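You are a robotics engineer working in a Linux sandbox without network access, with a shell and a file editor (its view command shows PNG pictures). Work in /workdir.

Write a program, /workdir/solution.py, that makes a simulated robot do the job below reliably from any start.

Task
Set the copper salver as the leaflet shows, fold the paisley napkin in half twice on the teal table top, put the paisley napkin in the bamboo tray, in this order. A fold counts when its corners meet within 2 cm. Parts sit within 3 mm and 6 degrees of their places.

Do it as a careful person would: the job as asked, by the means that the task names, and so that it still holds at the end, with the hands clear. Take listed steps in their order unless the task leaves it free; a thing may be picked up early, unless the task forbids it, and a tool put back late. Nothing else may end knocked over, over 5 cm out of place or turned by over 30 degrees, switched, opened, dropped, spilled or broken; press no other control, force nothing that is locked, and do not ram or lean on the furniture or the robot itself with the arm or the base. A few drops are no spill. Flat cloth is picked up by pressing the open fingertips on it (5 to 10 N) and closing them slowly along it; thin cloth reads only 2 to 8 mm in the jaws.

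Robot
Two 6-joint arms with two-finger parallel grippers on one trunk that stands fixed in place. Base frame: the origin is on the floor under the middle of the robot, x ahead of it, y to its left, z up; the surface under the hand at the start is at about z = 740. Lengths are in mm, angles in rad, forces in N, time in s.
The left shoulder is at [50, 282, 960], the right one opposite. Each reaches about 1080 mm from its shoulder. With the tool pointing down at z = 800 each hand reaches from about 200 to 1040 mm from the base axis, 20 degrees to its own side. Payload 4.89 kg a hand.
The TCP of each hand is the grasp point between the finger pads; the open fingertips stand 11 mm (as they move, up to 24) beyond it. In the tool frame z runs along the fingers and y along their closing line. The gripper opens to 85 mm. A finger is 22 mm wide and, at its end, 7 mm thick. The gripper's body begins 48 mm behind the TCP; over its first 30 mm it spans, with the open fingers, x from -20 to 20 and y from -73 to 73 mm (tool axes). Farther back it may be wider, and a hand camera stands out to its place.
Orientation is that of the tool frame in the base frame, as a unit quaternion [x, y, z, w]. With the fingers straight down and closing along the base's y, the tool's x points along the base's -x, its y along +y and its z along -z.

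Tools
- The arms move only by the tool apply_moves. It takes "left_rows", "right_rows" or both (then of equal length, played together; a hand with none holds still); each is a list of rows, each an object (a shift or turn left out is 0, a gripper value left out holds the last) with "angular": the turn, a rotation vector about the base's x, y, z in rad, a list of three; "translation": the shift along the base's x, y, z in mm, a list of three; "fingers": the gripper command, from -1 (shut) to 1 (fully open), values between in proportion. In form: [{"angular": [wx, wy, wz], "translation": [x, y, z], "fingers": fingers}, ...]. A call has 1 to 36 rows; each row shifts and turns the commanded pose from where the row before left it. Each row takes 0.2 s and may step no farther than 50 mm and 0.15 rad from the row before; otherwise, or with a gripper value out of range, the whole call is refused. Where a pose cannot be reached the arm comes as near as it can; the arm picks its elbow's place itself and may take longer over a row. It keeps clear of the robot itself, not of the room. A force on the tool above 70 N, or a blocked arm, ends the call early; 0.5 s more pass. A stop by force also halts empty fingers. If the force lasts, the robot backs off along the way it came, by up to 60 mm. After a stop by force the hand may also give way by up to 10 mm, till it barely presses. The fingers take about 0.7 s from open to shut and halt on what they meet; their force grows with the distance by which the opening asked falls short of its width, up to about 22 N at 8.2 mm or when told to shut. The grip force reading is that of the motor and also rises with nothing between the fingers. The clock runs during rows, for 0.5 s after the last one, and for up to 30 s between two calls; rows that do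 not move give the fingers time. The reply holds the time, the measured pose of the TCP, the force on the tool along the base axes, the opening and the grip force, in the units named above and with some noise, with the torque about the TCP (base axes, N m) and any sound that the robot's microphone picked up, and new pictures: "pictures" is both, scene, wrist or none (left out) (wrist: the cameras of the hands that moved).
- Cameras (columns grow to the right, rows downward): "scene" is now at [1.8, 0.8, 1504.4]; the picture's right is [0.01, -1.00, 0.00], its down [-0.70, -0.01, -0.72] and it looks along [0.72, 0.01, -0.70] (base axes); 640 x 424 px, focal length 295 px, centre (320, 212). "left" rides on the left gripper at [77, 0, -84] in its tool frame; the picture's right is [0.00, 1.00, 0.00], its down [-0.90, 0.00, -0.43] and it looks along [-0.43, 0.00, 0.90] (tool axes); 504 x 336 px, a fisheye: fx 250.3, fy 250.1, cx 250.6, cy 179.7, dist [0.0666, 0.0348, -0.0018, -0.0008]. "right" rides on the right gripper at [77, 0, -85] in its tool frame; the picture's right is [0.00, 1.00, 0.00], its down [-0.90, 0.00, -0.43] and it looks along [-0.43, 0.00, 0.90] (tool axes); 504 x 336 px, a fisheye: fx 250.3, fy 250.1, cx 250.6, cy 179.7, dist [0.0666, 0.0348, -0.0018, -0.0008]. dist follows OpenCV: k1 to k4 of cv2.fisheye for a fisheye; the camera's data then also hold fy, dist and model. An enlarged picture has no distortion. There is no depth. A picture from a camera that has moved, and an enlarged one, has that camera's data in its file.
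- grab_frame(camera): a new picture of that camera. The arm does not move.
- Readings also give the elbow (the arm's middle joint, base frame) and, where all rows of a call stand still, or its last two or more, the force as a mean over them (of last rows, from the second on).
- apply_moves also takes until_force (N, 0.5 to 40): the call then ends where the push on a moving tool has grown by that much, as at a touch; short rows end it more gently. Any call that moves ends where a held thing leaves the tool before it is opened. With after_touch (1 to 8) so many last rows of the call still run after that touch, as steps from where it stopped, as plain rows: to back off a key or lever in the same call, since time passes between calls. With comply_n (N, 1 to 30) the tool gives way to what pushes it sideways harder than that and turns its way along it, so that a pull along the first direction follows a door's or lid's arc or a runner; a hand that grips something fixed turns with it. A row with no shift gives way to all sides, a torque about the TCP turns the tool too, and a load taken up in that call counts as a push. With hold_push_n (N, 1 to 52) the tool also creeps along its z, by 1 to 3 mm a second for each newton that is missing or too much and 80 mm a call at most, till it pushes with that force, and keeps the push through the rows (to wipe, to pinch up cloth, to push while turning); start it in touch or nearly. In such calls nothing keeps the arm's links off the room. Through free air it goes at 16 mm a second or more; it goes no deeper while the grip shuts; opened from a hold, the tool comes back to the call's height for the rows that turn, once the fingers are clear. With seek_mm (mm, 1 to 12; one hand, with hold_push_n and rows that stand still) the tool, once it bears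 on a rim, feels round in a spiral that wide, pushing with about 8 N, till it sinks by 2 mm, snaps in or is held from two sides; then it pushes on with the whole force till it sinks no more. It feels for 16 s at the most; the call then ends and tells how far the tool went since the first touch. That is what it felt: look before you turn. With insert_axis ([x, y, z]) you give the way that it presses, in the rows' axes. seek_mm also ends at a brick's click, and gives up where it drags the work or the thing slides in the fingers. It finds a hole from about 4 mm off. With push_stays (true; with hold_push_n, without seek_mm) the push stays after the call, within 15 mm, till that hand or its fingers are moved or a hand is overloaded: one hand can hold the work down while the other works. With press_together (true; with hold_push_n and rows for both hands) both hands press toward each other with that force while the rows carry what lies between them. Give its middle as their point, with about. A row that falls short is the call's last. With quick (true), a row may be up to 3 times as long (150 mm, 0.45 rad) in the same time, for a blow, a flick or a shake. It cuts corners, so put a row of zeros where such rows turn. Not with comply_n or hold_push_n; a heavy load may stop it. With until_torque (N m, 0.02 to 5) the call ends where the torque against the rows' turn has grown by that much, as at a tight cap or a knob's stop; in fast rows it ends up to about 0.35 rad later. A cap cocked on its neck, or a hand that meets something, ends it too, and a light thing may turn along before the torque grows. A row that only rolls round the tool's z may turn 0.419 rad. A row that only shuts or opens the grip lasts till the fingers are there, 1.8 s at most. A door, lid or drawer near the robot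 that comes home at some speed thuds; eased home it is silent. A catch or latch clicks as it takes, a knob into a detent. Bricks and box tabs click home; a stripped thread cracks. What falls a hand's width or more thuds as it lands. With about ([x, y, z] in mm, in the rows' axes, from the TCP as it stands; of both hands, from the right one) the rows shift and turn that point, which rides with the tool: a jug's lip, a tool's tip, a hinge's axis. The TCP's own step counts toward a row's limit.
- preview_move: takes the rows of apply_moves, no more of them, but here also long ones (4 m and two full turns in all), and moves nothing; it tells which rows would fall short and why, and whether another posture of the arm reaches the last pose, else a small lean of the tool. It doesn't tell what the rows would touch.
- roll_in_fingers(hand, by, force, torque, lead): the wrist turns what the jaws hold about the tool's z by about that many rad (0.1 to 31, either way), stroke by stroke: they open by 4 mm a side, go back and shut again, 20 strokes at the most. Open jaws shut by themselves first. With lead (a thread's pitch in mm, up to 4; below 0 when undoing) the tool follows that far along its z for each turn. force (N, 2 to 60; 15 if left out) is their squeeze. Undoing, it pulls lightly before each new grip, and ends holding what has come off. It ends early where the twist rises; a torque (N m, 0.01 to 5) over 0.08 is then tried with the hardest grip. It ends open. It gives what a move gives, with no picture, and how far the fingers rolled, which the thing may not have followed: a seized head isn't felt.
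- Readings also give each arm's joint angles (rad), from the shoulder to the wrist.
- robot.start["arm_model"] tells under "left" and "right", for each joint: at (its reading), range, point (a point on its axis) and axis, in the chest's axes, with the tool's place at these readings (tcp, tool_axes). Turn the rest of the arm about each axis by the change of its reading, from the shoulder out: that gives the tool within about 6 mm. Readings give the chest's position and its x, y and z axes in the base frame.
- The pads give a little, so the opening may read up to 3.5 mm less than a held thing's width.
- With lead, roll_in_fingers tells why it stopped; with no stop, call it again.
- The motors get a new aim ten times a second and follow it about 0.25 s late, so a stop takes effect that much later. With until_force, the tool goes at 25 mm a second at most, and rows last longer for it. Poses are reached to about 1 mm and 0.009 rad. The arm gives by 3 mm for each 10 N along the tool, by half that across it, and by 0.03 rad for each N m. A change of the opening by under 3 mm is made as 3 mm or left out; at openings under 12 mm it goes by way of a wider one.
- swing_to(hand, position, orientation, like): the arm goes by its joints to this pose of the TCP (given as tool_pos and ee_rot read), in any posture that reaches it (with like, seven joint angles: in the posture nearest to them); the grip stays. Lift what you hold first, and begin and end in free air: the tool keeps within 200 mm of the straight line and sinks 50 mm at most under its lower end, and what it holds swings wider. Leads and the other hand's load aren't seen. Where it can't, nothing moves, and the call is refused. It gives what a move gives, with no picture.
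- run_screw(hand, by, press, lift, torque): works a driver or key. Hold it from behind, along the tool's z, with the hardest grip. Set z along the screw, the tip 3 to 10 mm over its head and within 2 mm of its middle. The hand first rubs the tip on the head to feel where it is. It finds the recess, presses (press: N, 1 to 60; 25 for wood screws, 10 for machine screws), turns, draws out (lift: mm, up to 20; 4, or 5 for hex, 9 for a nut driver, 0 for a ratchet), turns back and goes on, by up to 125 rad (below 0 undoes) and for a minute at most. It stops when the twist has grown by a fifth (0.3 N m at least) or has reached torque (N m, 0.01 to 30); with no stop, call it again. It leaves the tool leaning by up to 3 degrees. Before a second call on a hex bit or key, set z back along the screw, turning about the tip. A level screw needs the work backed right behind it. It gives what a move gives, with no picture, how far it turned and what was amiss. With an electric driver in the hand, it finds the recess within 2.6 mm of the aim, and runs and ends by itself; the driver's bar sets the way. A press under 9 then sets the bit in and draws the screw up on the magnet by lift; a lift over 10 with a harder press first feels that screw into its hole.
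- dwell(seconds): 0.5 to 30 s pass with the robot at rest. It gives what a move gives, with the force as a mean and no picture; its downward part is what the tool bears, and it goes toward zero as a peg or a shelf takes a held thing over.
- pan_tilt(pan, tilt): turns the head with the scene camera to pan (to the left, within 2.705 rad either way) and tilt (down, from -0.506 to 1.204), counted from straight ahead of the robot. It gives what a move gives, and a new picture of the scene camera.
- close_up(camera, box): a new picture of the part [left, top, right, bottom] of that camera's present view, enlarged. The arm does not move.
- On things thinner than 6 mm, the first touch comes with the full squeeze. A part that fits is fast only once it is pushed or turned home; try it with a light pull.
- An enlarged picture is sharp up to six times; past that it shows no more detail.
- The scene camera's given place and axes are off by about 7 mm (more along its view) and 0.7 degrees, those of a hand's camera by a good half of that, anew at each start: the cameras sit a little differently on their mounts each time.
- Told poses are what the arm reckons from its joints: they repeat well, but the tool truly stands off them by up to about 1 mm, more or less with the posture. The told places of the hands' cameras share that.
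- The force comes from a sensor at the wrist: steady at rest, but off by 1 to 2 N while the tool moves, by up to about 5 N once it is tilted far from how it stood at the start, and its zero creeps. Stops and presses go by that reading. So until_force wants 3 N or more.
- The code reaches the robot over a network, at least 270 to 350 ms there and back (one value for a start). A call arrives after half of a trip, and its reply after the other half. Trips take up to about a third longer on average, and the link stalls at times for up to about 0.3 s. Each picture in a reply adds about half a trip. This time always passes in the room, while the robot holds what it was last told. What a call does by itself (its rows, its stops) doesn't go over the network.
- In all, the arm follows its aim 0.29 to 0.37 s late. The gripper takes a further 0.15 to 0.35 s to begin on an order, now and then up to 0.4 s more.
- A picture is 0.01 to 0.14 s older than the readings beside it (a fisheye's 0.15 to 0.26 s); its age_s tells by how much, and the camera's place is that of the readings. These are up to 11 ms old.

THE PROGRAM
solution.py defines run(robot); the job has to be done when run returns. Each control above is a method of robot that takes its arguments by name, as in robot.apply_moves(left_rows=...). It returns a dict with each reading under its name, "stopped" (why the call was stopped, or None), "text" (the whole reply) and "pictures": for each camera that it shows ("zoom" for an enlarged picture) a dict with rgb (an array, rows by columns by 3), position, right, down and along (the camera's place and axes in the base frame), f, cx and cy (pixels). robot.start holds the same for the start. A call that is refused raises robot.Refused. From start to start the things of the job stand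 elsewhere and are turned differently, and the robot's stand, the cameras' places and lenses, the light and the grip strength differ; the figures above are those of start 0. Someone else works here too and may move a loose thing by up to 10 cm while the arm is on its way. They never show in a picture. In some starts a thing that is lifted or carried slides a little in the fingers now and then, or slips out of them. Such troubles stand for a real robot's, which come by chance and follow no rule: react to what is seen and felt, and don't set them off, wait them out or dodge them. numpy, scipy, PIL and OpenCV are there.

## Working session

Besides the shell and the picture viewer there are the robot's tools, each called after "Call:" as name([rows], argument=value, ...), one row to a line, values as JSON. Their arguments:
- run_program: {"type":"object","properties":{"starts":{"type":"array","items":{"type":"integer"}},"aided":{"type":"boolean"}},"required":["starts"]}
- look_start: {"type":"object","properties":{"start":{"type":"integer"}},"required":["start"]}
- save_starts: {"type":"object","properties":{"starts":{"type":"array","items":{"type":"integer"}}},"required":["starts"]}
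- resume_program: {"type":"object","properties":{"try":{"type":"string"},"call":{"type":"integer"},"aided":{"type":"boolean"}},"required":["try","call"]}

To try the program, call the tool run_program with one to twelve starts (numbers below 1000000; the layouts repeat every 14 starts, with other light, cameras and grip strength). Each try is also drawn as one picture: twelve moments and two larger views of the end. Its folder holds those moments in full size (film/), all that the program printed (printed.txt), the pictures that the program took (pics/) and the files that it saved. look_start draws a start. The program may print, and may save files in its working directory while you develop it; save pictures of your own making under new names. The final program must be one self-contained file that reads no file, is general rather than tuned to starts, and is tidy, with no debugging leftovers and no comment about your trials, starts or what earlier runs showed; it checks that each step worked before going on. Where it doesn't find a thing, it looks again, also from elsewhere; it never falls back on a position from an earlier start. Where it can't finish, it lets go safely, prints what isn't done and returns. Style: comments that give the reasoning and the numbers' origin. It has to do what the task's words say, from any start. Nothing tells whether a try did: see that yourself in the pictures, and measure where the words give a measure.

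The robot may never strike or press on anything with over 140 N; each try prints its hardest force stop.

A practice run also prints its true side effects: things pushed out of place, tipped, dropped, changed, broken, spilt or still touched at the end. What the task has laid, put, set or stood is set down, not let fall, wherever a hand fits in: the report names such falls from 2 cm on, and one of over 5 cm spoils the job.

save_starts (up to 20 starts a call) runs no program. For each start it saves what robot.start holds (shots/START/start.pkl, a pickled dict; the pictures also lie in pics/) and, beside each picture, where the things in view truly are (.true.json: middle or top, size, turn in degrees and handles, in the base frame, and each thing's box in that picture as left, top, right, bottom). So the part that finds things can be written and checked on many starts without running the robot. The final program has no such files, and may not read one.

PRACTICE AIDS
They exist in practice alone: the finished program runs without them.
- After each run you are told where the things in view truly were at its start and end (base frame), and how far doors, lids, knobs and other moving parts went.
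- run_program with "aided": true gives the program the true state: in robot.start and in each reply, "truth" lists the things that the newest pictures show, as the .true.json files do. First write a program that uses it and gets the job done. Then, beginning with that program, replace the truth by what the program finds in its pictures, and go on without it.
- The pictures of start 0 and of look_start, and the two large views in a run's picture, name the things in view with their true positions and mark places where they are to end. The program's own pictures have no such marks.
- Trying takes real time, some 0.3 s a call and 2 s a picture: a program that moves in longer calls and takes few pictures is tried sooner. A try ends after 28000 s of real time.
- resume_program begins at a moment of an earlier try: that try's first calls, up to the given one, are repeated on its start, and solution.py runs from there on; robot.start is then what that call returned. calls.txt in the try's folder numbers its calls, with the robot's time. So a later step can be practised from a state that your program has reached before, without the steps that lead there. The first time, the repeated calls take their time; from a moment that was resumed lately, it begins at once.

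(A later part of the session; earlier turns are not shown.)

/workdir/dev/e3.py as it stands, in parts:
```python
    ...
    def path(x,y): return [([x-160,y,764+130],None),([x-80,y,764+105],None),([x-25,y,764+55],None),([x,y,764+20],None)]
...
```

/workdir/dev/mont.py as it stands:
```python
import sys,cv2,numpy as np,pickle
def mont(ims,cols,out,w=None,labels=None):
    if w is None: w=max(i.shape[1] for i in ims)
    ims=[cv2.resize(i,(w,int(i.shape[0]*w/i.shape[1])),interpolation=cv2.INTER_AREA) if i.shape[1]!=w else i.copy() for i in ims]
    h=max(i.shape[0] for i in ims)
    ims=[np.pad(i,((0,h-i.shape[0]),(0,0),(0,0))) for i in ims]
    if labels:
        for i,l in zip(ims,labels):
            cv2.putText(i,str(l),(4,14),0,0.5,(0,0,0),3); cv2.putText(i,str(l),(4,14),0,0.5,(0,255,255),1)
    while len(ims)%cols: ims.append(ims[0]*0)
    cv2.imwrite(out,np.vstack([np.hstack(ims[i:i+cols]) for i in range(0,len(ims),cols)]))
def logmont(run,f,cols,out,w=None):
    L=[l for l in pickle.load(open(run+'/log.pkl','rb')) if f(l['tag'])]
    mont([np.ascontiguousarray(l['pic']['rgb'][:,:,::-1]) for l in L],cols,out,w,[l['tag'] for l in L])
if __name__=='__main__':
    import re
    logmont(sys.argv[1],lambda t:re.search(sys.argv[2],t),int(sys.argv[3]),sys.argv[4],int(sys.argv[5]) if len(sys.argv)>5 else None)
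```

Call:
run_program(starts=[2,3,4,5,6,7,8,9,10,11,12,13], aided=true)

```text
start 2: the program ran to its end; ended at 280 s after 136 calls; force stops 0; side effects: none; picture: runs/016_start2/film.png
truly, at the start (base frame, mm): glass holder middle [760.0, 402.0, 760.0], turned 39.0 degrees; guest glass middle [638.0, 257.0, 780.0], turned 109.0 degrees; glass holder middle [730.0, 264.0, 760.0], turned 115.0 degrees; guest glass middle [718.0, 495.0, 780.0], turned 66.0 degrees; sugar pot middle [729.0, 101.0, 760.0], turned -82.0 degrees; sugar pot lid middle [637.0, 122.0, 755.0], turned -25.0 degrees; paisley napkin middle [826.0, -108.0, 740.0], its own corners [[644.0, 64.0, 741.0], [658.0, -280.0, 741.0], [999.0, -272.0, 741.0], [985.0, 71.0, 741.0]], 100% lying open; teal table top top [963.0, -100.0, 740.0], turned -90.0 degrees; guest basket top [911.0, -446.0, 745.0], turned -105.0 degrees; copper salver middle [878.0, 230.0, 746.0], turned -90.0 degrees
truly, at the end (base frame, mm): glass holder middle [846.0, 265.0, 764.0], turned -91.0 degrees; guest glass middle [846.0, 186.0, 794.0], turned 108.0 degrees; glass holder middle [846.0, 176.0, 764.0], turned -90.0 degrees; guest glass middle [847.0, 275.0, 794.0], turned 65.0 degrees; sugar pot middle [913.0, 230.0, 764.0], turned -82.0 degrees; sugar pot lid middle [913.0, 230.0, 792.0], turned -24.0 degrees; paisley napkin middle [826.0, -108.0, 740.0], its own corners [[644.0, 64.0, 741.0], [658.0, -280.0, 741.0], [999.0, -272.0, 741.0], [985.0, 71.0, 741.0]], 100% lying open; teal table top top [963.0, -100.0, 740.0], turned -90.0 degrees; guest basket top [911.0, -446.0, 745.0], turned -105.0 degrees; copper salver middle [878.0, 230.0, 746.0], turned -90.0 degrees; tea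 leaflet middle [1089.0, 193.0, 873.0], turned -87.0 degrees
j2a0 glass holder lift w 0.0 0.0 24.3 [ 10.2 -72.9] 740.0 0
LOST (array([744.07685167, 182.64121537]), np.float64(2.0245819323134224), {'name': 'glass holder', 'centre': [740.0, 191.0, 760.0], 'size': [71.0, 52.0, 40.0], 'yaw': 116.0, 'tilt': 0, 'foot_top_z': [740.0, 780.0]})
j2a1    set z 743.9 [0.1, -0.5, 0.8] [1.  1.3] [744.0, 784.0] 0 -90.0

start 3: the program ran to its end; ended at 262 s after 125 calls; force stops 0; side effects: none; picture: runs/016_start3/film.png
truly, at the start (base frame, mm): glass holder middle [829.0, 556.0, 760.0], turned -104.0 degrees; guest glass middle [721.0, 548.0, 780.0], turned -74.0 degrees; glass holder middle [794.0, 395.0, 760.0], turned 116.0 degrees; guest glass middle [685.0, 387.0, 780.0], turned -90.0 degrees; sugar pot middle [790.0, 289.0, 760.0], turned -95.0 degrees; sugar pot lid middle [687.0, 315.0, 755.0], turned -89.0 degrees; paisley napkin middle [902.0, 22.0, 740.0], its own corners [[716.0, 190.0, 741.0], [738.0, -153.0, 741.0], [1079.0, -139.0, 741.0], [1057.0, 204.0, 741.0]], 100% lying open; teal table top top [1013.0, 50.0, 740.0], turned -90.0 degrees; guest basket top [794.0, -310.0, 745.0], turned -93.0 degrees; bamboo tray middle [794.0, -310.0, 754.0], turned -93.0 degrees
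truly, at the end (base frame, mm): glass holder middle [896.0, 415.0, 764.0], turned -95.0 degrees; guest glass middle [897.0, 425.0, 794.0], turned -75.0 degrees; glass holder middle [895.0, 325.0, 764.0], turned -91.0 degrees; guest glass middle [896.0, 334.0, 794.0], turned -90.0 degrees; sugar pot middle [964.0, 380.0, 764.0], turned -95.0 degrees; sugar pot lid middle [965.0, 381.0, 792.0], turned -29.0 degrees; paisley napkin middle [902.0, 22.0, 740.0], its own corners [[716.0, 190.0, 741.0], [738.0, -153.0, 741.0], [1079.0, -139.0, 741.0], [1057.0, 204.0, 741.0]], 100% lying open; teal table top top [1013.0, 50.0, 740.0], turned -90.0 degrees; guest basket top [794.0, -310.0, 745.0], turned -93.0 degrees; copper salver middle [928.0, 380.0, 746.0], turned -90.0 degrees; tea leaflet middle [1213.0, 459.0, 873.0], turned -79.0 degrees

start 4: the program ran to its end; ended at 276 s after 125 calls; force stops 0; side effects: none; picture: runs/016_start4/film.png
truly, at the start (base frame, mm): glass holder middle [809.0, 417.0, 760.0], turned -174.0 degrees; guest glass middle [634.0, 338.0, 780.0], turned -35.0 degrees; glass holder middle [749.0, 235.0, 760.0], turned 101.0 degrees; guest glass middle [668.0, 218.0, 780.0], turned -112.0 degrees; sugar pot middle [744.0, 107.0, 760.0], turned 123.0 degrees; sugar pot lid middle [642.0, 70.0, 755.0], turned -75.0 degrees; paisley napkin middle [855.0, -157.0, 740.0], its own corners [[676.0, 18.0, 741.0], [684.0, -325.0, 741.0], [1025.0, -325.0, 741.0], [1018.0, 19.0, 741.0]], 100% lying open; teal table top top [963.0, -150.0, 740.0], turned -90.0 degrees; guest basket top [893.0, -513.0, 745.0], turned -103.0 degrees; copper salver middle [878.0, 180.0, 746.0], turned -90.0 degrees
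truly, at the end (base frame, mm): glass holder middle [846.0, 215.0, 764.0], turned -91.0 degrees; guest glass middle [846.0, 224.0, 794.0], turned -36.0 degrees; glass holder middle [845.0, 126.0, 764.0], turned -89.0 degrees; guest glass middle [846.0, 135.0, 794.0], turned -114.0 degrees; sugar pot middle [913.0, 181.0, 764.0], turned 122.0 degrees; sugar pot lid middle [914.0, 180.0, 792.0], turned -75.0 degrees; paisley napkin middle [855.0, -157.0, 740.0], its own corners [[676.0, 18.0, 741.0], [684.0, -325.0, 741.0], [1025.0, -325.0, 741.0], [1018.0, 19.0, 741.0]], 100% lying open; teal table top top [963.0, -150.0, 740.0], turned -90.0 degrees; guest basket top [893.0, -513.0, 745.0], turned -103.0 degrees; copper salver middle [878.0, 180.0, 746.0], turned -90.0 degrees; tea leaflet middle [1184.0, 253.0, 873.0], turned -89.0 degrees

start 5: the program ran to its end; ended at 261 s after 125 calls; force stops 0; side effects: none; picture: runs/016_start5/film.png
truly, at the start (base frame, mm): glass holder middle [881.0, 468.0, 760.0], turned 50.0 degrees; guest glass middle [641.0, 350.0, 780.0], turned -92.0 degrees; glass holder middle [733.0, 305.0, 760.0], turned 88.0 degrees; guest glass middle [659.0, 516.0, 780.0], turned 135.0 degrees; sugar pot middle [742.0, 187.0, 760.0], turned -117.0 degrees; sugar pot lid middle [635.0, 200.0, 755.0], turned -88.0 degrees; paisley napkin middle [858.0, -87.0, 740.0], its own corners [[676.0, 85.0, 741.0], [690.0, -259.0, 741.0], [1031.0, -251.0, 741.0], [1017.0, 92.0, 741.0]], 100% lying open; teal table top top [963.0, -50.0, 740.0], turned -90.0 degrees; guest basket top [783.0, -419.0, 745.0], turned -91.0 degrees; copper salver middle [878.0, 280.0, 746.0], turned -90.0 degrees; bamboo tray middle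 [783.0, -419.0, 754.0], turned -91.0 degrees
truly, at the end (base frame, mm): glass holder middle [846.0, 315.0, 764.0], turned -91.0 degrees; guest glass middle [847.0, 234.0, 794.0], turned -94.0 degrees; glass holder middle [846.0, 225.0, 764.0], turned -90.0 degrees; guest glass middle [846.0, 325.0, 794.0], turned 133.0 degrees; sugar pot middle [914.0, 281.0, 764.0], turned -117.0 degrees; sugar pot lid middle [914.0, 282.0, 792.0], turned -88.0 degrees; paisley napkin middle [858.0, -87.0, 740.0], its own corners [[676.0, 85.0, 741.0], [690.0, -259.0, 741.0], [1031.0, -251.0, 741.0], [1017.0, 92.0, 741.0]], 100% lying open; teal table top top [963.0, -50.0, 740.0], turned -90.0 degrees; guest basket top [783.0, -419.0, 745.0], turned -91.0 degrees; copper salver middle [878.0, 280.0, 746.0], turned -90.0 degrees; tea leaflet middle [1124.0, 281.0, 873.0], turned -81.0 degrees; bamboo tray middle [783.0, -419.0, 754.0], turned -91.0 degrees
j1a0    set z 777.2 [0.1, 0.3, 0.7] [0. 2.] [777.0, 808.0] 0 -88.0
j2a0 glass holder over 51.6 22.3 [-0.8  2.5] -21.8 7 -90.0
j2a0    set z 762.6 [0.5, 0.4, 1.2] [-1.   3.3] [741.0, 790.0] 6 -90.0

start 6: the program ran to its end; ended at 297 s after 136 calls; force stops 0; side effects: none; picture: runs/016_start6/film.png
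truly, at the start (base frame, mm): glass holder middle [686.0, 448.0, 760.0], turned 107.0 degrees; guest glass middle [783.0, 547.0, 780.0], turned 114.0 degrees; glass holder middle [751.0, 348.0, 760.0], turned 87.0 degrees; guest glass middle [631.0, 284.0, 780.0], turned -144.0 degrees; sugar pot middle [748.0, 164.0, 760.0], turned -95.0 degrees; sugar pot lid middle [658.0, 193.0, 755.0], turned -97.0 degrees; paisley napkin middle [788.0, -70.0, 740.0], its own corners [[606.0, 102.0, 741.0], [620.0, -241.0, 741.0], [961.0, -235.0, 741.0], [947.0, 109.0, 741.0]], 100% lying open; teal table top top [963.0, -50.0, 740.0], turned -90.0 degrees; guest basket top [875.0, -435.0, 745.0], turned -82.0 degrees; copper salver middle [878.0, 280.0, 746.0], turned -90.0 degrees; bamboo tray middle [875.0, -435.0, 754.0], turned -82.0 degrees
truly, at the end (base frame, mm): glass holder middle [846.0, 315.0, 764.0], turned -90.0 degrees; guest glass middle [846.0, 325.0, 794.0], turned 115.0 degrees; glass holder middle [846.0, 226.0, 764.0], turned -90.0 degrees; guest glass middle [846.0, 235.0, 794.0], turned -145.0 degrees; sugar pot middle [914.0, 279.0, 764.0], turned -95.0 degrees; sugar pot lid middle [914.0, 279.0, 792.0], turned -71.0 degrees; paisley napkin middle [788.0, -70.0, 740.0], its own corners [[606.0, 102.0, 741.0], [620.0, -241.0, 741.0], [961.0, -235.0, 741.0], [947.0, 109.0, 741.0]], 100% lying open; teal table top top [963.0, -50.0, 740.0], turned -90.0 degrees; guest basket top [875.0, -435.0, 745.0], turned -82.0 degrees; copper salver middle [878.0, 280.0, 746.0], turned -90.0 degrees; tea leaflet middle [1208.0, 316.0, 873.0], turned -93.0 degrees
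j2a0 glass holder lift w 0.0 0.0 25.4 [-50.7 -64.2] 740.0 0
LOST (array([699.70569016, 274.79050696]), np.float64(1.4311699866353502), {'name': 'glass holder', 'centre': [701.0, 284.0, 760.0], 'size': [71.0, 52.0, 40.0], 'yaw': 82.0, 'tilt': 0, 'foot_top_z': [740.0, 780.0]})
j2a1 glass holder over 49.6 31.6 [ 0.  -1.2] -5.9 2 -90.0

start 7: the program ran to its end; ended at 140 s after 65 calls; force stops 0; side effects: none; picture: runs/016_start7/film.png
truly, at the start (base frame, mm): glass holder middle [840.0, 344.0, 760.0], turned 57.0 degrees; guest glass middle [735.0, 287.0, 780.0], turned 101.0 degrees; glass holder middle [782.0, 180.0, 760.0], turned 93.0 degrees; guest glass middle [703.0, 195.0, 780.0], turned 4.0 degrees; sugar pot middle [795.0, 90.0, 760.0], turned -89.0 degrees; sugar pot lid middle [706.0, 84.0, 755.0], turned 101.0 degrees; paisley napkin middle [853.0, -172.0, 740.0], its own corners [[674.0, 3.0, 741.0], [682.0, -341.0, 741.0], [1023.0, -339.0, 741.0], [1015.0, 4.0, 741.0]], 100% lying open; teal table top top [1013.0, -150.0, 740.0], turned -90.0 degrees; guest basket top [883.0, -508.0, 745.0], turned -93.0 degrees
truly, at the end (base frame, mm): glass holder middle [840.0, 344.0, 760.0], turned 57.0 degrees; guest glass middle [735.0, 287.0, 780.0], turned 101.0 degrees; glass holder middle [752.0, 26.0, 760.0], turned -98.0 degrees; guest glass middle [703.0, 195.0, 780.0], turned 4.0 degrees; sugar pot middle [958.0, 179.0, 767.0], turned -62.0 degrees; sugar pot lid middle [959.0, 180.0, 799.0], turned 102.0 degrees; paisley napkin middle [853.0, -172.0, 740.0], its own corners [[674.0, 3.0, 741.0], [682.0, -341.0, 741.0], [1023.0, -339.0, 741.0], [1015.0, 4.0, 741.0]], 100% lying open; teal table top top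 [1013.0, -150.0, 740.0], turned -90.0 degrees; guest basket top [883.0, -508.0, 745.0], turned -93.0 degrees; copper salver middle [928.0, 180.0, 746.0], turned -90.0 degrees; tea leaflet middle [1188.0, 167.0, 873.0], turned -84.0 degrees
j0a0    set z 749.5 [-0.1, -0.3, 0.7] [-6. -1.] [743.0, 791.0] 7 -62.0
j1a0 sugar pot lid over 15.6 31.4 [-1.7  0.8] -1.4 2 103.0
j1a0    set z 789.5 [-0.2, 0.2, 0.7] [-5.  0.] [773.0, 824.0] 23 102.0
j2a0 glass holder lift w 61.6 61.6 30.2 [-1.5 -4. ] 734.0 51
STOP stopped in row 23 (left hand): the held thing left the tool; the commanded pose is now the measured one
   slip after 6.0 s at [846.2, 149.6, 804.8] height 28.799999999999955
   LOST [753.  35.] 90 [719.0, 802.0]

start 8: the program ran to its end; ended at 268 s after 125 calls; force stops 0; side effects: none; picture: runs/016_start8/film.png
truly, at the start (base frame, mm): glass holder middle [850.0, 386.0, 760.0], turned 134.0 degrees; guest glass middle [683.0, 355.0, 780.0], turned -88.0 degrees; glass holder middle [695.0, 191.0, 760.0], turned 89.0 degrees; guest glass middle [713.0, 88.0, 780.0], turned -1.0 degrees; sugar pot middle [605.0, 250.0, 760.0], turned -120.0 degrees; sugar pot lid middle [637.0, 105.0, 755.0], turned -88.0 degrees; paisley napkin middle [840.0, -158.0, 740.0], its own corners [[664.0, 20.0, 741.0], [666.0, -324.0, 741.0], [1007.0, -328.0, 741.0], [1005.0, 15.0, 741.0]], 100% lying open; teal table top top [963.0, -150.0, 740.0], turned -90.0 degrees; guest basket top [871.0, -462.0, 745.0], turned -90.0 degrees; copper salver middle [878.0, 180.0, 746.0], turned -90.0 degrees
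truly, at the end (base frame, mm): glass holder middle [846.0, 216.0, 764.0], turned -90.0 degrees; guest glass middle [846.0, 225.0, 794.0], turned -89.0 degrees; glass holder middle [846.0, 125.0, 764.0], turned -90.0 degrees; guest glass middle [846.0, 135.0, 794.0], turned -3.0 degrees; sugar pot middle [914.0, 180.0, 764.0], turned -119.0 degrees; sugar pot lid middle [914.0, 179.0, 792.0], turned -88.0 degrees; paisley napkin middle [840.0, -158.0, 740.0], its own corners [[664.0, 20.0, 741.0], [666.0, -324.0, 741.0], [1007.0, -328.0, 741.0], [1005.0, 15.0, 741.0]], 100% lying open; teal table top top [963.0, -150.0, 740.0], turned -90.0 degrees; guest basket top [871.0, -462.0, 745.0], turned -90.0 degrees; copper salver middle [878.0, 180.0, 746.0], turned -90.0 degrees; tea leaflet middle [1109.0, 166.0, 873.0], turned -90.0 degrees

start 9: the program ran to its end; ended at 247 s after 125 calls; force stops 0; side effects: none; picture: runs/016_start9/film.png
truly, at the start (base frame, mm): glass holder middle [867.0, 338.0, 760.0], turned 56.0 degrees; guest glass middle [669.0, 267.0, 780.0], turned -84.0 degrees; glass holder middle [750.0, 181.0, 760.0], turned 92.0 degrees; guest glass middle [653.0, 358.0, 780.0], turned 156.0 degrees; sugar pot middle [649.0, 180.0, 760.0], turned -82.0 degrees; sugar pot lid middle [650.0, 65.0, 755.0], turned 54.0 degrees; paisley napkin middle [851.0, -175.0, 740.0], its own corners [[683.0, 11.0, 741.0], [670.0, -333.0, 741.0], [1011.0, -353.0, 741.0], [1024.0, -9.0, 741.0]], 100% lying open; teal table top top [963.0, -150.0, 740.0], turned -90.0 degrees; guest basket top [839.0, -517.0, 745.0], turned -94.0 degrees; copper salver middle [878.0, 180.0, 746.0], turned -90.0 degrees
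truly, at the end (base frame, mm): glass holder middle [846.0, 215.0, 764.0], turned -91.0 degrees; guest glass middle [847.0, 135.0, 794.0], turned -85.0 degrees; glass holder middle [847.0, 126.0, 764.0], turned -90.0 degrees; guest glass middle [846.0, 224.0, 794.0], turned 155.0 degrees; sugar pot middle [915.0, 180.0, 764.0], turned -113.0 degrees; sugar pot lid middle [914.0, 180.0, 792.0], turned 54.0 degrees; paisley napkin middle [851.0, -175.0, 740.0], its own corners [[683.0, 11.0, 741.0], [670.0, -333.0, 741.0], [1011.0, -353.0, 741.0], [1024.0, -9.0, 741.0]], 100% lying open; teal table top top [963.0, -150.0, 740.0], turned -90.0 degrees; guest basket top [839.0, -517.0, 745.0], turned -94.0 degrees; copper salver middle [878.0, 180.0, 746.0], turned -90.0 degrees; tea leaflet middle [1175.0, 189.0, 873.0], turned -81.0 degrees; bamboo tray middle [839.0, -517.0, 754.0], turned -94.0 degrees

start 10: the program ran to its end; ended at 253 s after 125 calls; force stops 0; side effects: none; picture: runs/016_start10/film.png
truly, at the start (base frame, mm): glass holder middle [786.0, 558.0, 760.0], turned -169.0 degrees; guest glass middle [700.0, 456.0, 780.0], turned 104.0 degrees; glass holder middle [771.0, 351.0, 760.0], turned 91.0 degrees; guest glass middle [687.0, 372.0, 780.0], turned -85.0 degrees; sugar pot middle [767.0, 257.0, 760.0], turned 94.0 degrees; sugar pot lid middle [681.0, 287.0, 755.0], turned -115.0 degrees; paisley napkin middle [880.0, 20.0, 740.0], its own corners [[705.0, 199.0, 741.0], [705.0, -144.0, 741.0], [1046.0, -151.0, 741.0], [1046.0, 192.0, 741.0]], 100% lying open; teal table top top [1013.0, 50.0, 740.0], turned -90.0 degrees; guest basket top [913.0, -329.0, 745.0], turned -79.0 degrees; copper salver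 middle [928.0, 380.0, 746.0], turned -90.0 degrees
truly, at the end (base frame, mm): glass holder middle [896.0, 415.0, 764.0], turned -90.0 degrees; guest glass middle [897.0, 336.0, 794.0], turned 103.0 degrees; glass holder middle [897.0, 325.0, 764.0], turned -89.0 degrees; guest glass middle [895.0, 425.0, 794.0], turned -86.0 degrees; sugar pot middle [963.0, 380.0, 764.0], turned 63.0 degrees; sugar pot lid middle [964.0, 380.0, 792.0], turned -158.0 degrees; paisley napkin middle [880.0, 20.0, 740.0], its own corners [[705.0, 199.0, 741.0], [705.0, -144.0, 741.0], [1046.0, -151.0, 741.0], [1046.0, 192.0, 741.0]], 100% lying open; teal table top top [1013.0, 50.0, 740.0], turned -90.0 degrees; guest basket top [913.0, -329.0, 745.0], turned -79.0 degrees; copper salver middle [928.0, 380.0, 746.0], turned -90.0 degrees; tea leaflet middle [1227.0, 505.0, 873.0], turned -91.0 degrees

start 11: the program ran to its end; ended at 288 s after 140 calls; force stops 0; side effects: none; picture: runs/016_start11/film.png
truly, at the start (base frame, mm): glass holder middle [687.0, 423.0, 760.0], turned 91.0 degrees; guest glass middle [826.0, 379.0, 780.0], turned 127.0 degrees; glass holder middle [670.0, 179.0, 760.0], turned 77.0 degrees; guest glass middle [721.0, 315.0, 780.0], turned -89.0 degrees; sugar pot middle [735.0, 83.0, 760.0], turned -92.0 degrees; sugar pot lid middle [648.0, 69.0, 755.0], turned -90.0 degrees; paisley napkin middle [819.0, -131.0, 740.0], its own corners [[630.0, 33.0, 741.0], [658.0, -309.0, 741.0], [999.0, -288.0, 741.0], [971.0, 54.0, 741.0]], 100% lying open; teal table top top [963.0, -150.0, 740.0], turned -90.0 degrees; guest basket top [791.0, -551.0, 745.0], turned -100.0 degrees; copper salver middle [878.0, 180.0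, 746.0], turned -90.0 degrees; bamboo tray middle [791.0, -551.0, 754.0], turned -100.0 degrees
truly, at the end (base frame, mm): glass holder middle [846.0, 215.0, 764.0], turned -90.0 degrees; guest glass middle [847.0, 135.0, 794.0], turned 126.0 degrees; glass holder middle [847.0, 126.0, 764.0], turned -89.0 degrees; guest glass middle [846.0, 225.0, 794.0], turned -90.0 degrees; sugar pot middle [915.0, 181.0, 764.0], turned -92.0 degrees; sugar pot lid middle [915.0, 180.0, 792.0], turned -90.0 degrees; paisley napkin middle [819.0, -131.0, 740.0], its own corners [[630.0, 33.0, 741.0], [658.0, -309.0, 741.0], [999.0, -288.0, 741.0], [971.0, 54.0, 741.0]], 100% lying open; teal table top top [963.0, -150.0, 740.0], turned -90.0 degrees; guest basket top [791.0, -551.0, 745.0], turned -100.0 degrees; copper salver middle [878.0, 180.0, 746.0], turned -90.0 degrees; tea leaflet middle [1128.0, 260.0, 873.0], turned -84.0 degrees; bamboo tray middle [791.0, -551.0, 754.0], turned -100.0 degrees
STOP stopped in row 6 (left hand): the held thing left the tool; the commanded pose is now the measured one
   slip after 2.5 s at [784.1, 269.2, 870.9] height 58.89999999999998
   LOST [751. 295.] 0 [740.0, 820.0]

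start 12: the program ran to its end; ended at 280 s after 136 calls; force stops 0; side effects: none; picture: runs/016_start12/film.png
truly, at the start (base frame, mm): glass holder middle [813.0, 332.0, 760.0], turned 154.0 degrees; guest glass middle [792.0, 436.0, 780.0], turned 169.0 degrees; glass holder middle [735.0, 219.0, 760.0], turned 89.0 degrees; guest glass middle [645.0, 157.0, 780.0], turned -143.0 degrees; sugar pot middle [738.0, 95.0, 760.0], turned 10.0 degrees; sugar pot lid middle [688.0, 311.0, 755.0], turned 112.0 degrees; paisley napkin middle [854.0, -165.0, 740.0], its own corners [[674.0, 9.0, 741.0], [683.0, -334.0, 741.0], [1025.0, -332.0, 741.0], [1016.0, 11.0, 741.0]], 100% lying open; teal table top top [963.0, -150.0, 740.0], turned -90.0 degrees; guest basket top [831.0, -522.0, 745.0], turned -110.0 degrees; bamboo tray middle [831.0, -522.0, 754.0], turned -110.0 degrees; copper salver middle [878.0, 180.0, 746.0], turned -90.0 degrees
truly, at the end (base frame, mm): glass holder middle [846.0, 215.0, 764.0], turned -91.0 degrees; guest glass middle [846.0, 225.0, 794.0], turned 168.0 degrees; glass holder middle [847.0, 125.0, 764.0], turned -86.0 degrees; guest glass middle [847.0, 135.0, 794.0], turned -145.0 degrees; sugar pot middle [914.0, 180.0, 764.0], turned 10.0 degrees; sugar pot lid middle [915.0, 181.0, 792.0], turned 101.0 degrees; paisley napkin middle [854.0, -165.0, 740.0], its own corners [[674.0, 9.0, 741.0], [683.0, -334.0, 741.0], [1025.0, -332.0, 741.0], [1016.0, 11.0, 741.0]], 100% lying open; teal table top top [963.0, -150.0, 740.0], turned -90.0 degrees; guest basket top [831.0, -522.0, 745.0], turned -110.0 degrees; copper salver middle [878.0, 180.0, 746.0], turned -90.0 degrees; tea leaflet middle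 [1144.0, 172.0, 873.0], turned -73.0 degrees; bamboo tray middle [831.0, -522.0, 754.0], turned -110.0 degrees
STOP stopped in row 5 (left hand): the held thing left the tool; the commanded pose is now the measured one
j1a0 sugar pot lid lift w 15.7 0.0 23.9 [ 1.  -4.9] 740.0 0
LOST (array([689., 306.]), np.float64(1.7627825445142729), {'name': 'sugar pot lid', 'centre': [689.0, 306.0, 755.0], 'size': [58.0, 58.0, 31.0], 'yaw': 101.0, 'tilt': 0, 'foot_top_z': [740.0, 771.0]})

start 13: the program ran to its end; ended at 257 s after 125 calls; force stops 0; side effects: none; picture: runs/016_start13/film.png
truly, at the start (base frame, mm): glass holder middle [893.0, 524.0, 760.0], turned 155.0 degrees; guest glass middle [688.0, 351.0, 780.0], turned -88.0 degrees; glass holder middle [792.0, 409.0, 760.0], turned 171.0 degrees; guest glass middle [730.0, 264.0, 780.0], turned 105.0 degrees; sugar pot middle [788.0, 170.0, 760.0], turned -106.0 degrees; sugar pot lid middle [697.0, 166.0, 755.0], turned -118.0 degrees; paisley napkin middle [889.0, -87.0, 740.0], its own corners [[711.0, 89.0, 741.0], [717.0, -254.0, 741.0], [1058.0, -255.0, 741.0], [1052.0, 88.0, 741.0]], 100% lying open; teal table top top [1013.0, -50.0, 740.0], turned -90.0 degrees; guest basket top [930.0, -466.0, 745.0], turned -95.0 degrees
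truly, at the end (base frame, mm): glass holder middle [896.0, 344.0, 760.0], turned -85.0 degrees; guest glass middle [897.0, 325.0, 820.0], turned -89.0 degrees; glass holder middle [911.0, 176.0, 764.0], turned -98.0 degrees; guest glass middle [895.0, 229.0, 786.0], turned 101.0 degrees; sugar pot middle [976.0, 236.0, 764.0], turned -101.0 degrees; sugar pot lid middle [976.0, 236.0, 792.0], turned -111.0 degrees; paisley napkin middle [889.0, -87.0, 740.0], its own corners [[711.0, 89.0, 741.0], [717.0, -254.0, 741.0], [1058.0, -255.0, 741.0], [1052.0, 88.0, 741.0]], 100% lying open; teal table top top [1013.0, -50.0, 740.0], turned -90.0 degrees; guest basket top [930.0, -466.0, 745.0], turned -95.0 degrees; copper salver middle [940.0, 232.0, 746.0], turned -86.0 degrees; tea leaflet middle [1236.0, 246.0, 873.0], turned -82.0 degrees
j3a0 glass holder lift w 51.3 51.3 32.8 [1.  0.2] 740.0 0
j3a0 glass holder over 51.3 32.8 [-0.  1.] -18.8 0 -93.0
j3a0    set z 770.7 [0.9, 0.6, 1.2] [-0.2 13.3] [738.0, 806.0] 24 -95.0
j4a0    set z 749.0 [-0.1, 0.2, 3.8] [-1. -6.] [742.0, 831.0] 8 101.0
j5a0    set z 780.6 [1.8, 1.2, 1.3] [1. 0.] [779.0, 861.0] 1 -89.0
```

```bash
cd /workdir
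python3 - <<'E'
import sys; sys.path.insert(0,'dev')
from mont import *
ims=[];lab=[]
for s,tags in[(7,['j0a0over','j2a0pre','j2a0at','j2a0lift']),(13,['j3a0pre','j3a0lift','j3a0over','j3a0post']),(2,['j2a0pre','j2a0at']),(5,['j2a0overz','j2a0postz'])]:
    for e in pickle.load(open('runs/016_start%d/log.pkl'%s,'rb')):
        if e['tag'] in tags:
            ims.append(np.ascontiguousarray(e['pic']['rgb'][:,:,::-1])); lab.append('%d %s'%(s,e['tag']))
            print(s,e['tag'],e['state']['time'],e['state']['left_tool_pos'],[(t['name'][:9],t['centre'],t['tilt']) for t in e['truth'] if t['name'] in('glass holder','copper salver')])
mont(ims,4,'m0.png',380,lab)
E
```

```text
7 j0a0over 60.1 [950.9, 174.3, 802.7] [('glass hol', [840.0, 344.0, 760.0], 0), ('glass hol', [782.0, 180.0, 760.0], 0), ('copper sa', [928.0, 180.0, 746.0], 0)]
7 j2a0pre 112.8 [782.0, 171.1, 865.4] [('glass hol', [840.0, 344.0, 760.0], 0), ('glass hol', [782.0, 180.0, 760.0], 0), ('copper sa', [928.0, 180.0, 746.0], 0)]
7 j2a0at 121.5 [782.6, 170.3, 776.6] [('glass hol', [840.0, 344.0, 760.0], 0), ('glass hol', [782.0, 175.0, 764.0], 48), ('copper sa', [928.0, 180.0, 746.0], 0)]
7 j2a0lift 125.5 [782.2, 170.7, 792.7] [('glass hol', [840.0, 344.0, 760.0], 0), ('glass hol', [781.0, 176.0, 777.0], 51), ('copper sa', [928.0, 180.0, 746.0], 0)]
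13 j3a0pre 149.3 [901.0, 519.3, 864.8] [('glass hol', [893.0, 524.0, 760.0], 0), ('glass hol', [894.0, 226.0, 764.0], 0), ('copper sa', [928.0, 280.0, 746.0], 0)]
13 j3a0lift 162.4 [901.3, 519.6, 795.3] [('glass hol', [894.0, 524.0, 760.0], 0), ('glass hol', [894.0, 226.0, 764.0], 0), ('copper sa', [928.0, 280.0, 746.0], 0)]
13 j3a0over 168.8 [896.5, 325.3, 806.8] [('glass hol', [896.0, 317.0, 772.0], 0), ('glass hol', [911.0, 176.0, 764.0], 0), ('copper sa', [940.0, 232.0, 746.0], 0)]
13 j3a0post 178.3 [895.7, 325.0, 896.6] [('glass hol', [895.0, 329.0, 772.0], 24), ('glass hol', [911.0, 176.0, 764.0], 0), ('copper sa', [940.0, 232.0, 746.0], 0)]
2 j2a0pre 112.2 [734.1, 256.2, 865.5] [('glass hol', [760.0, 402.0, 760.0], 0), ('glass hol', [730.0, 264.0, 760.0], 0), ('copper sa', [878.0, 230.0, 746.0], 0)]
2 j2a0at 120.7 [734.0, 255.6, 776.0] [('glass hol', [760.0, 402.0, 760.0], 0), ('glass hol', [740.0, 191.0, 760.0], 0), ('copper sa', [878.0, 230.0, 746.0], 0)]
5 j2a0overz 134.6 [845.8, 235.8, 802.8] [('glass hol', [881.0, 468.0, 760.0], 0), ('glass hol', [845.0, 229.0, 770.0], 7), ('copper sa', [878.0, 280.0, 746.0], 0)]
5 j2a0postz 144.3 [846.0, 235.0, 888.0] [('glass hol', [881.0, 468.0, 760.0], 0), ('glass hol', [845.0, 229.0, 766.0], 6), ('copper sa', [878.0, 280.0, 746.0], 0)]
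```

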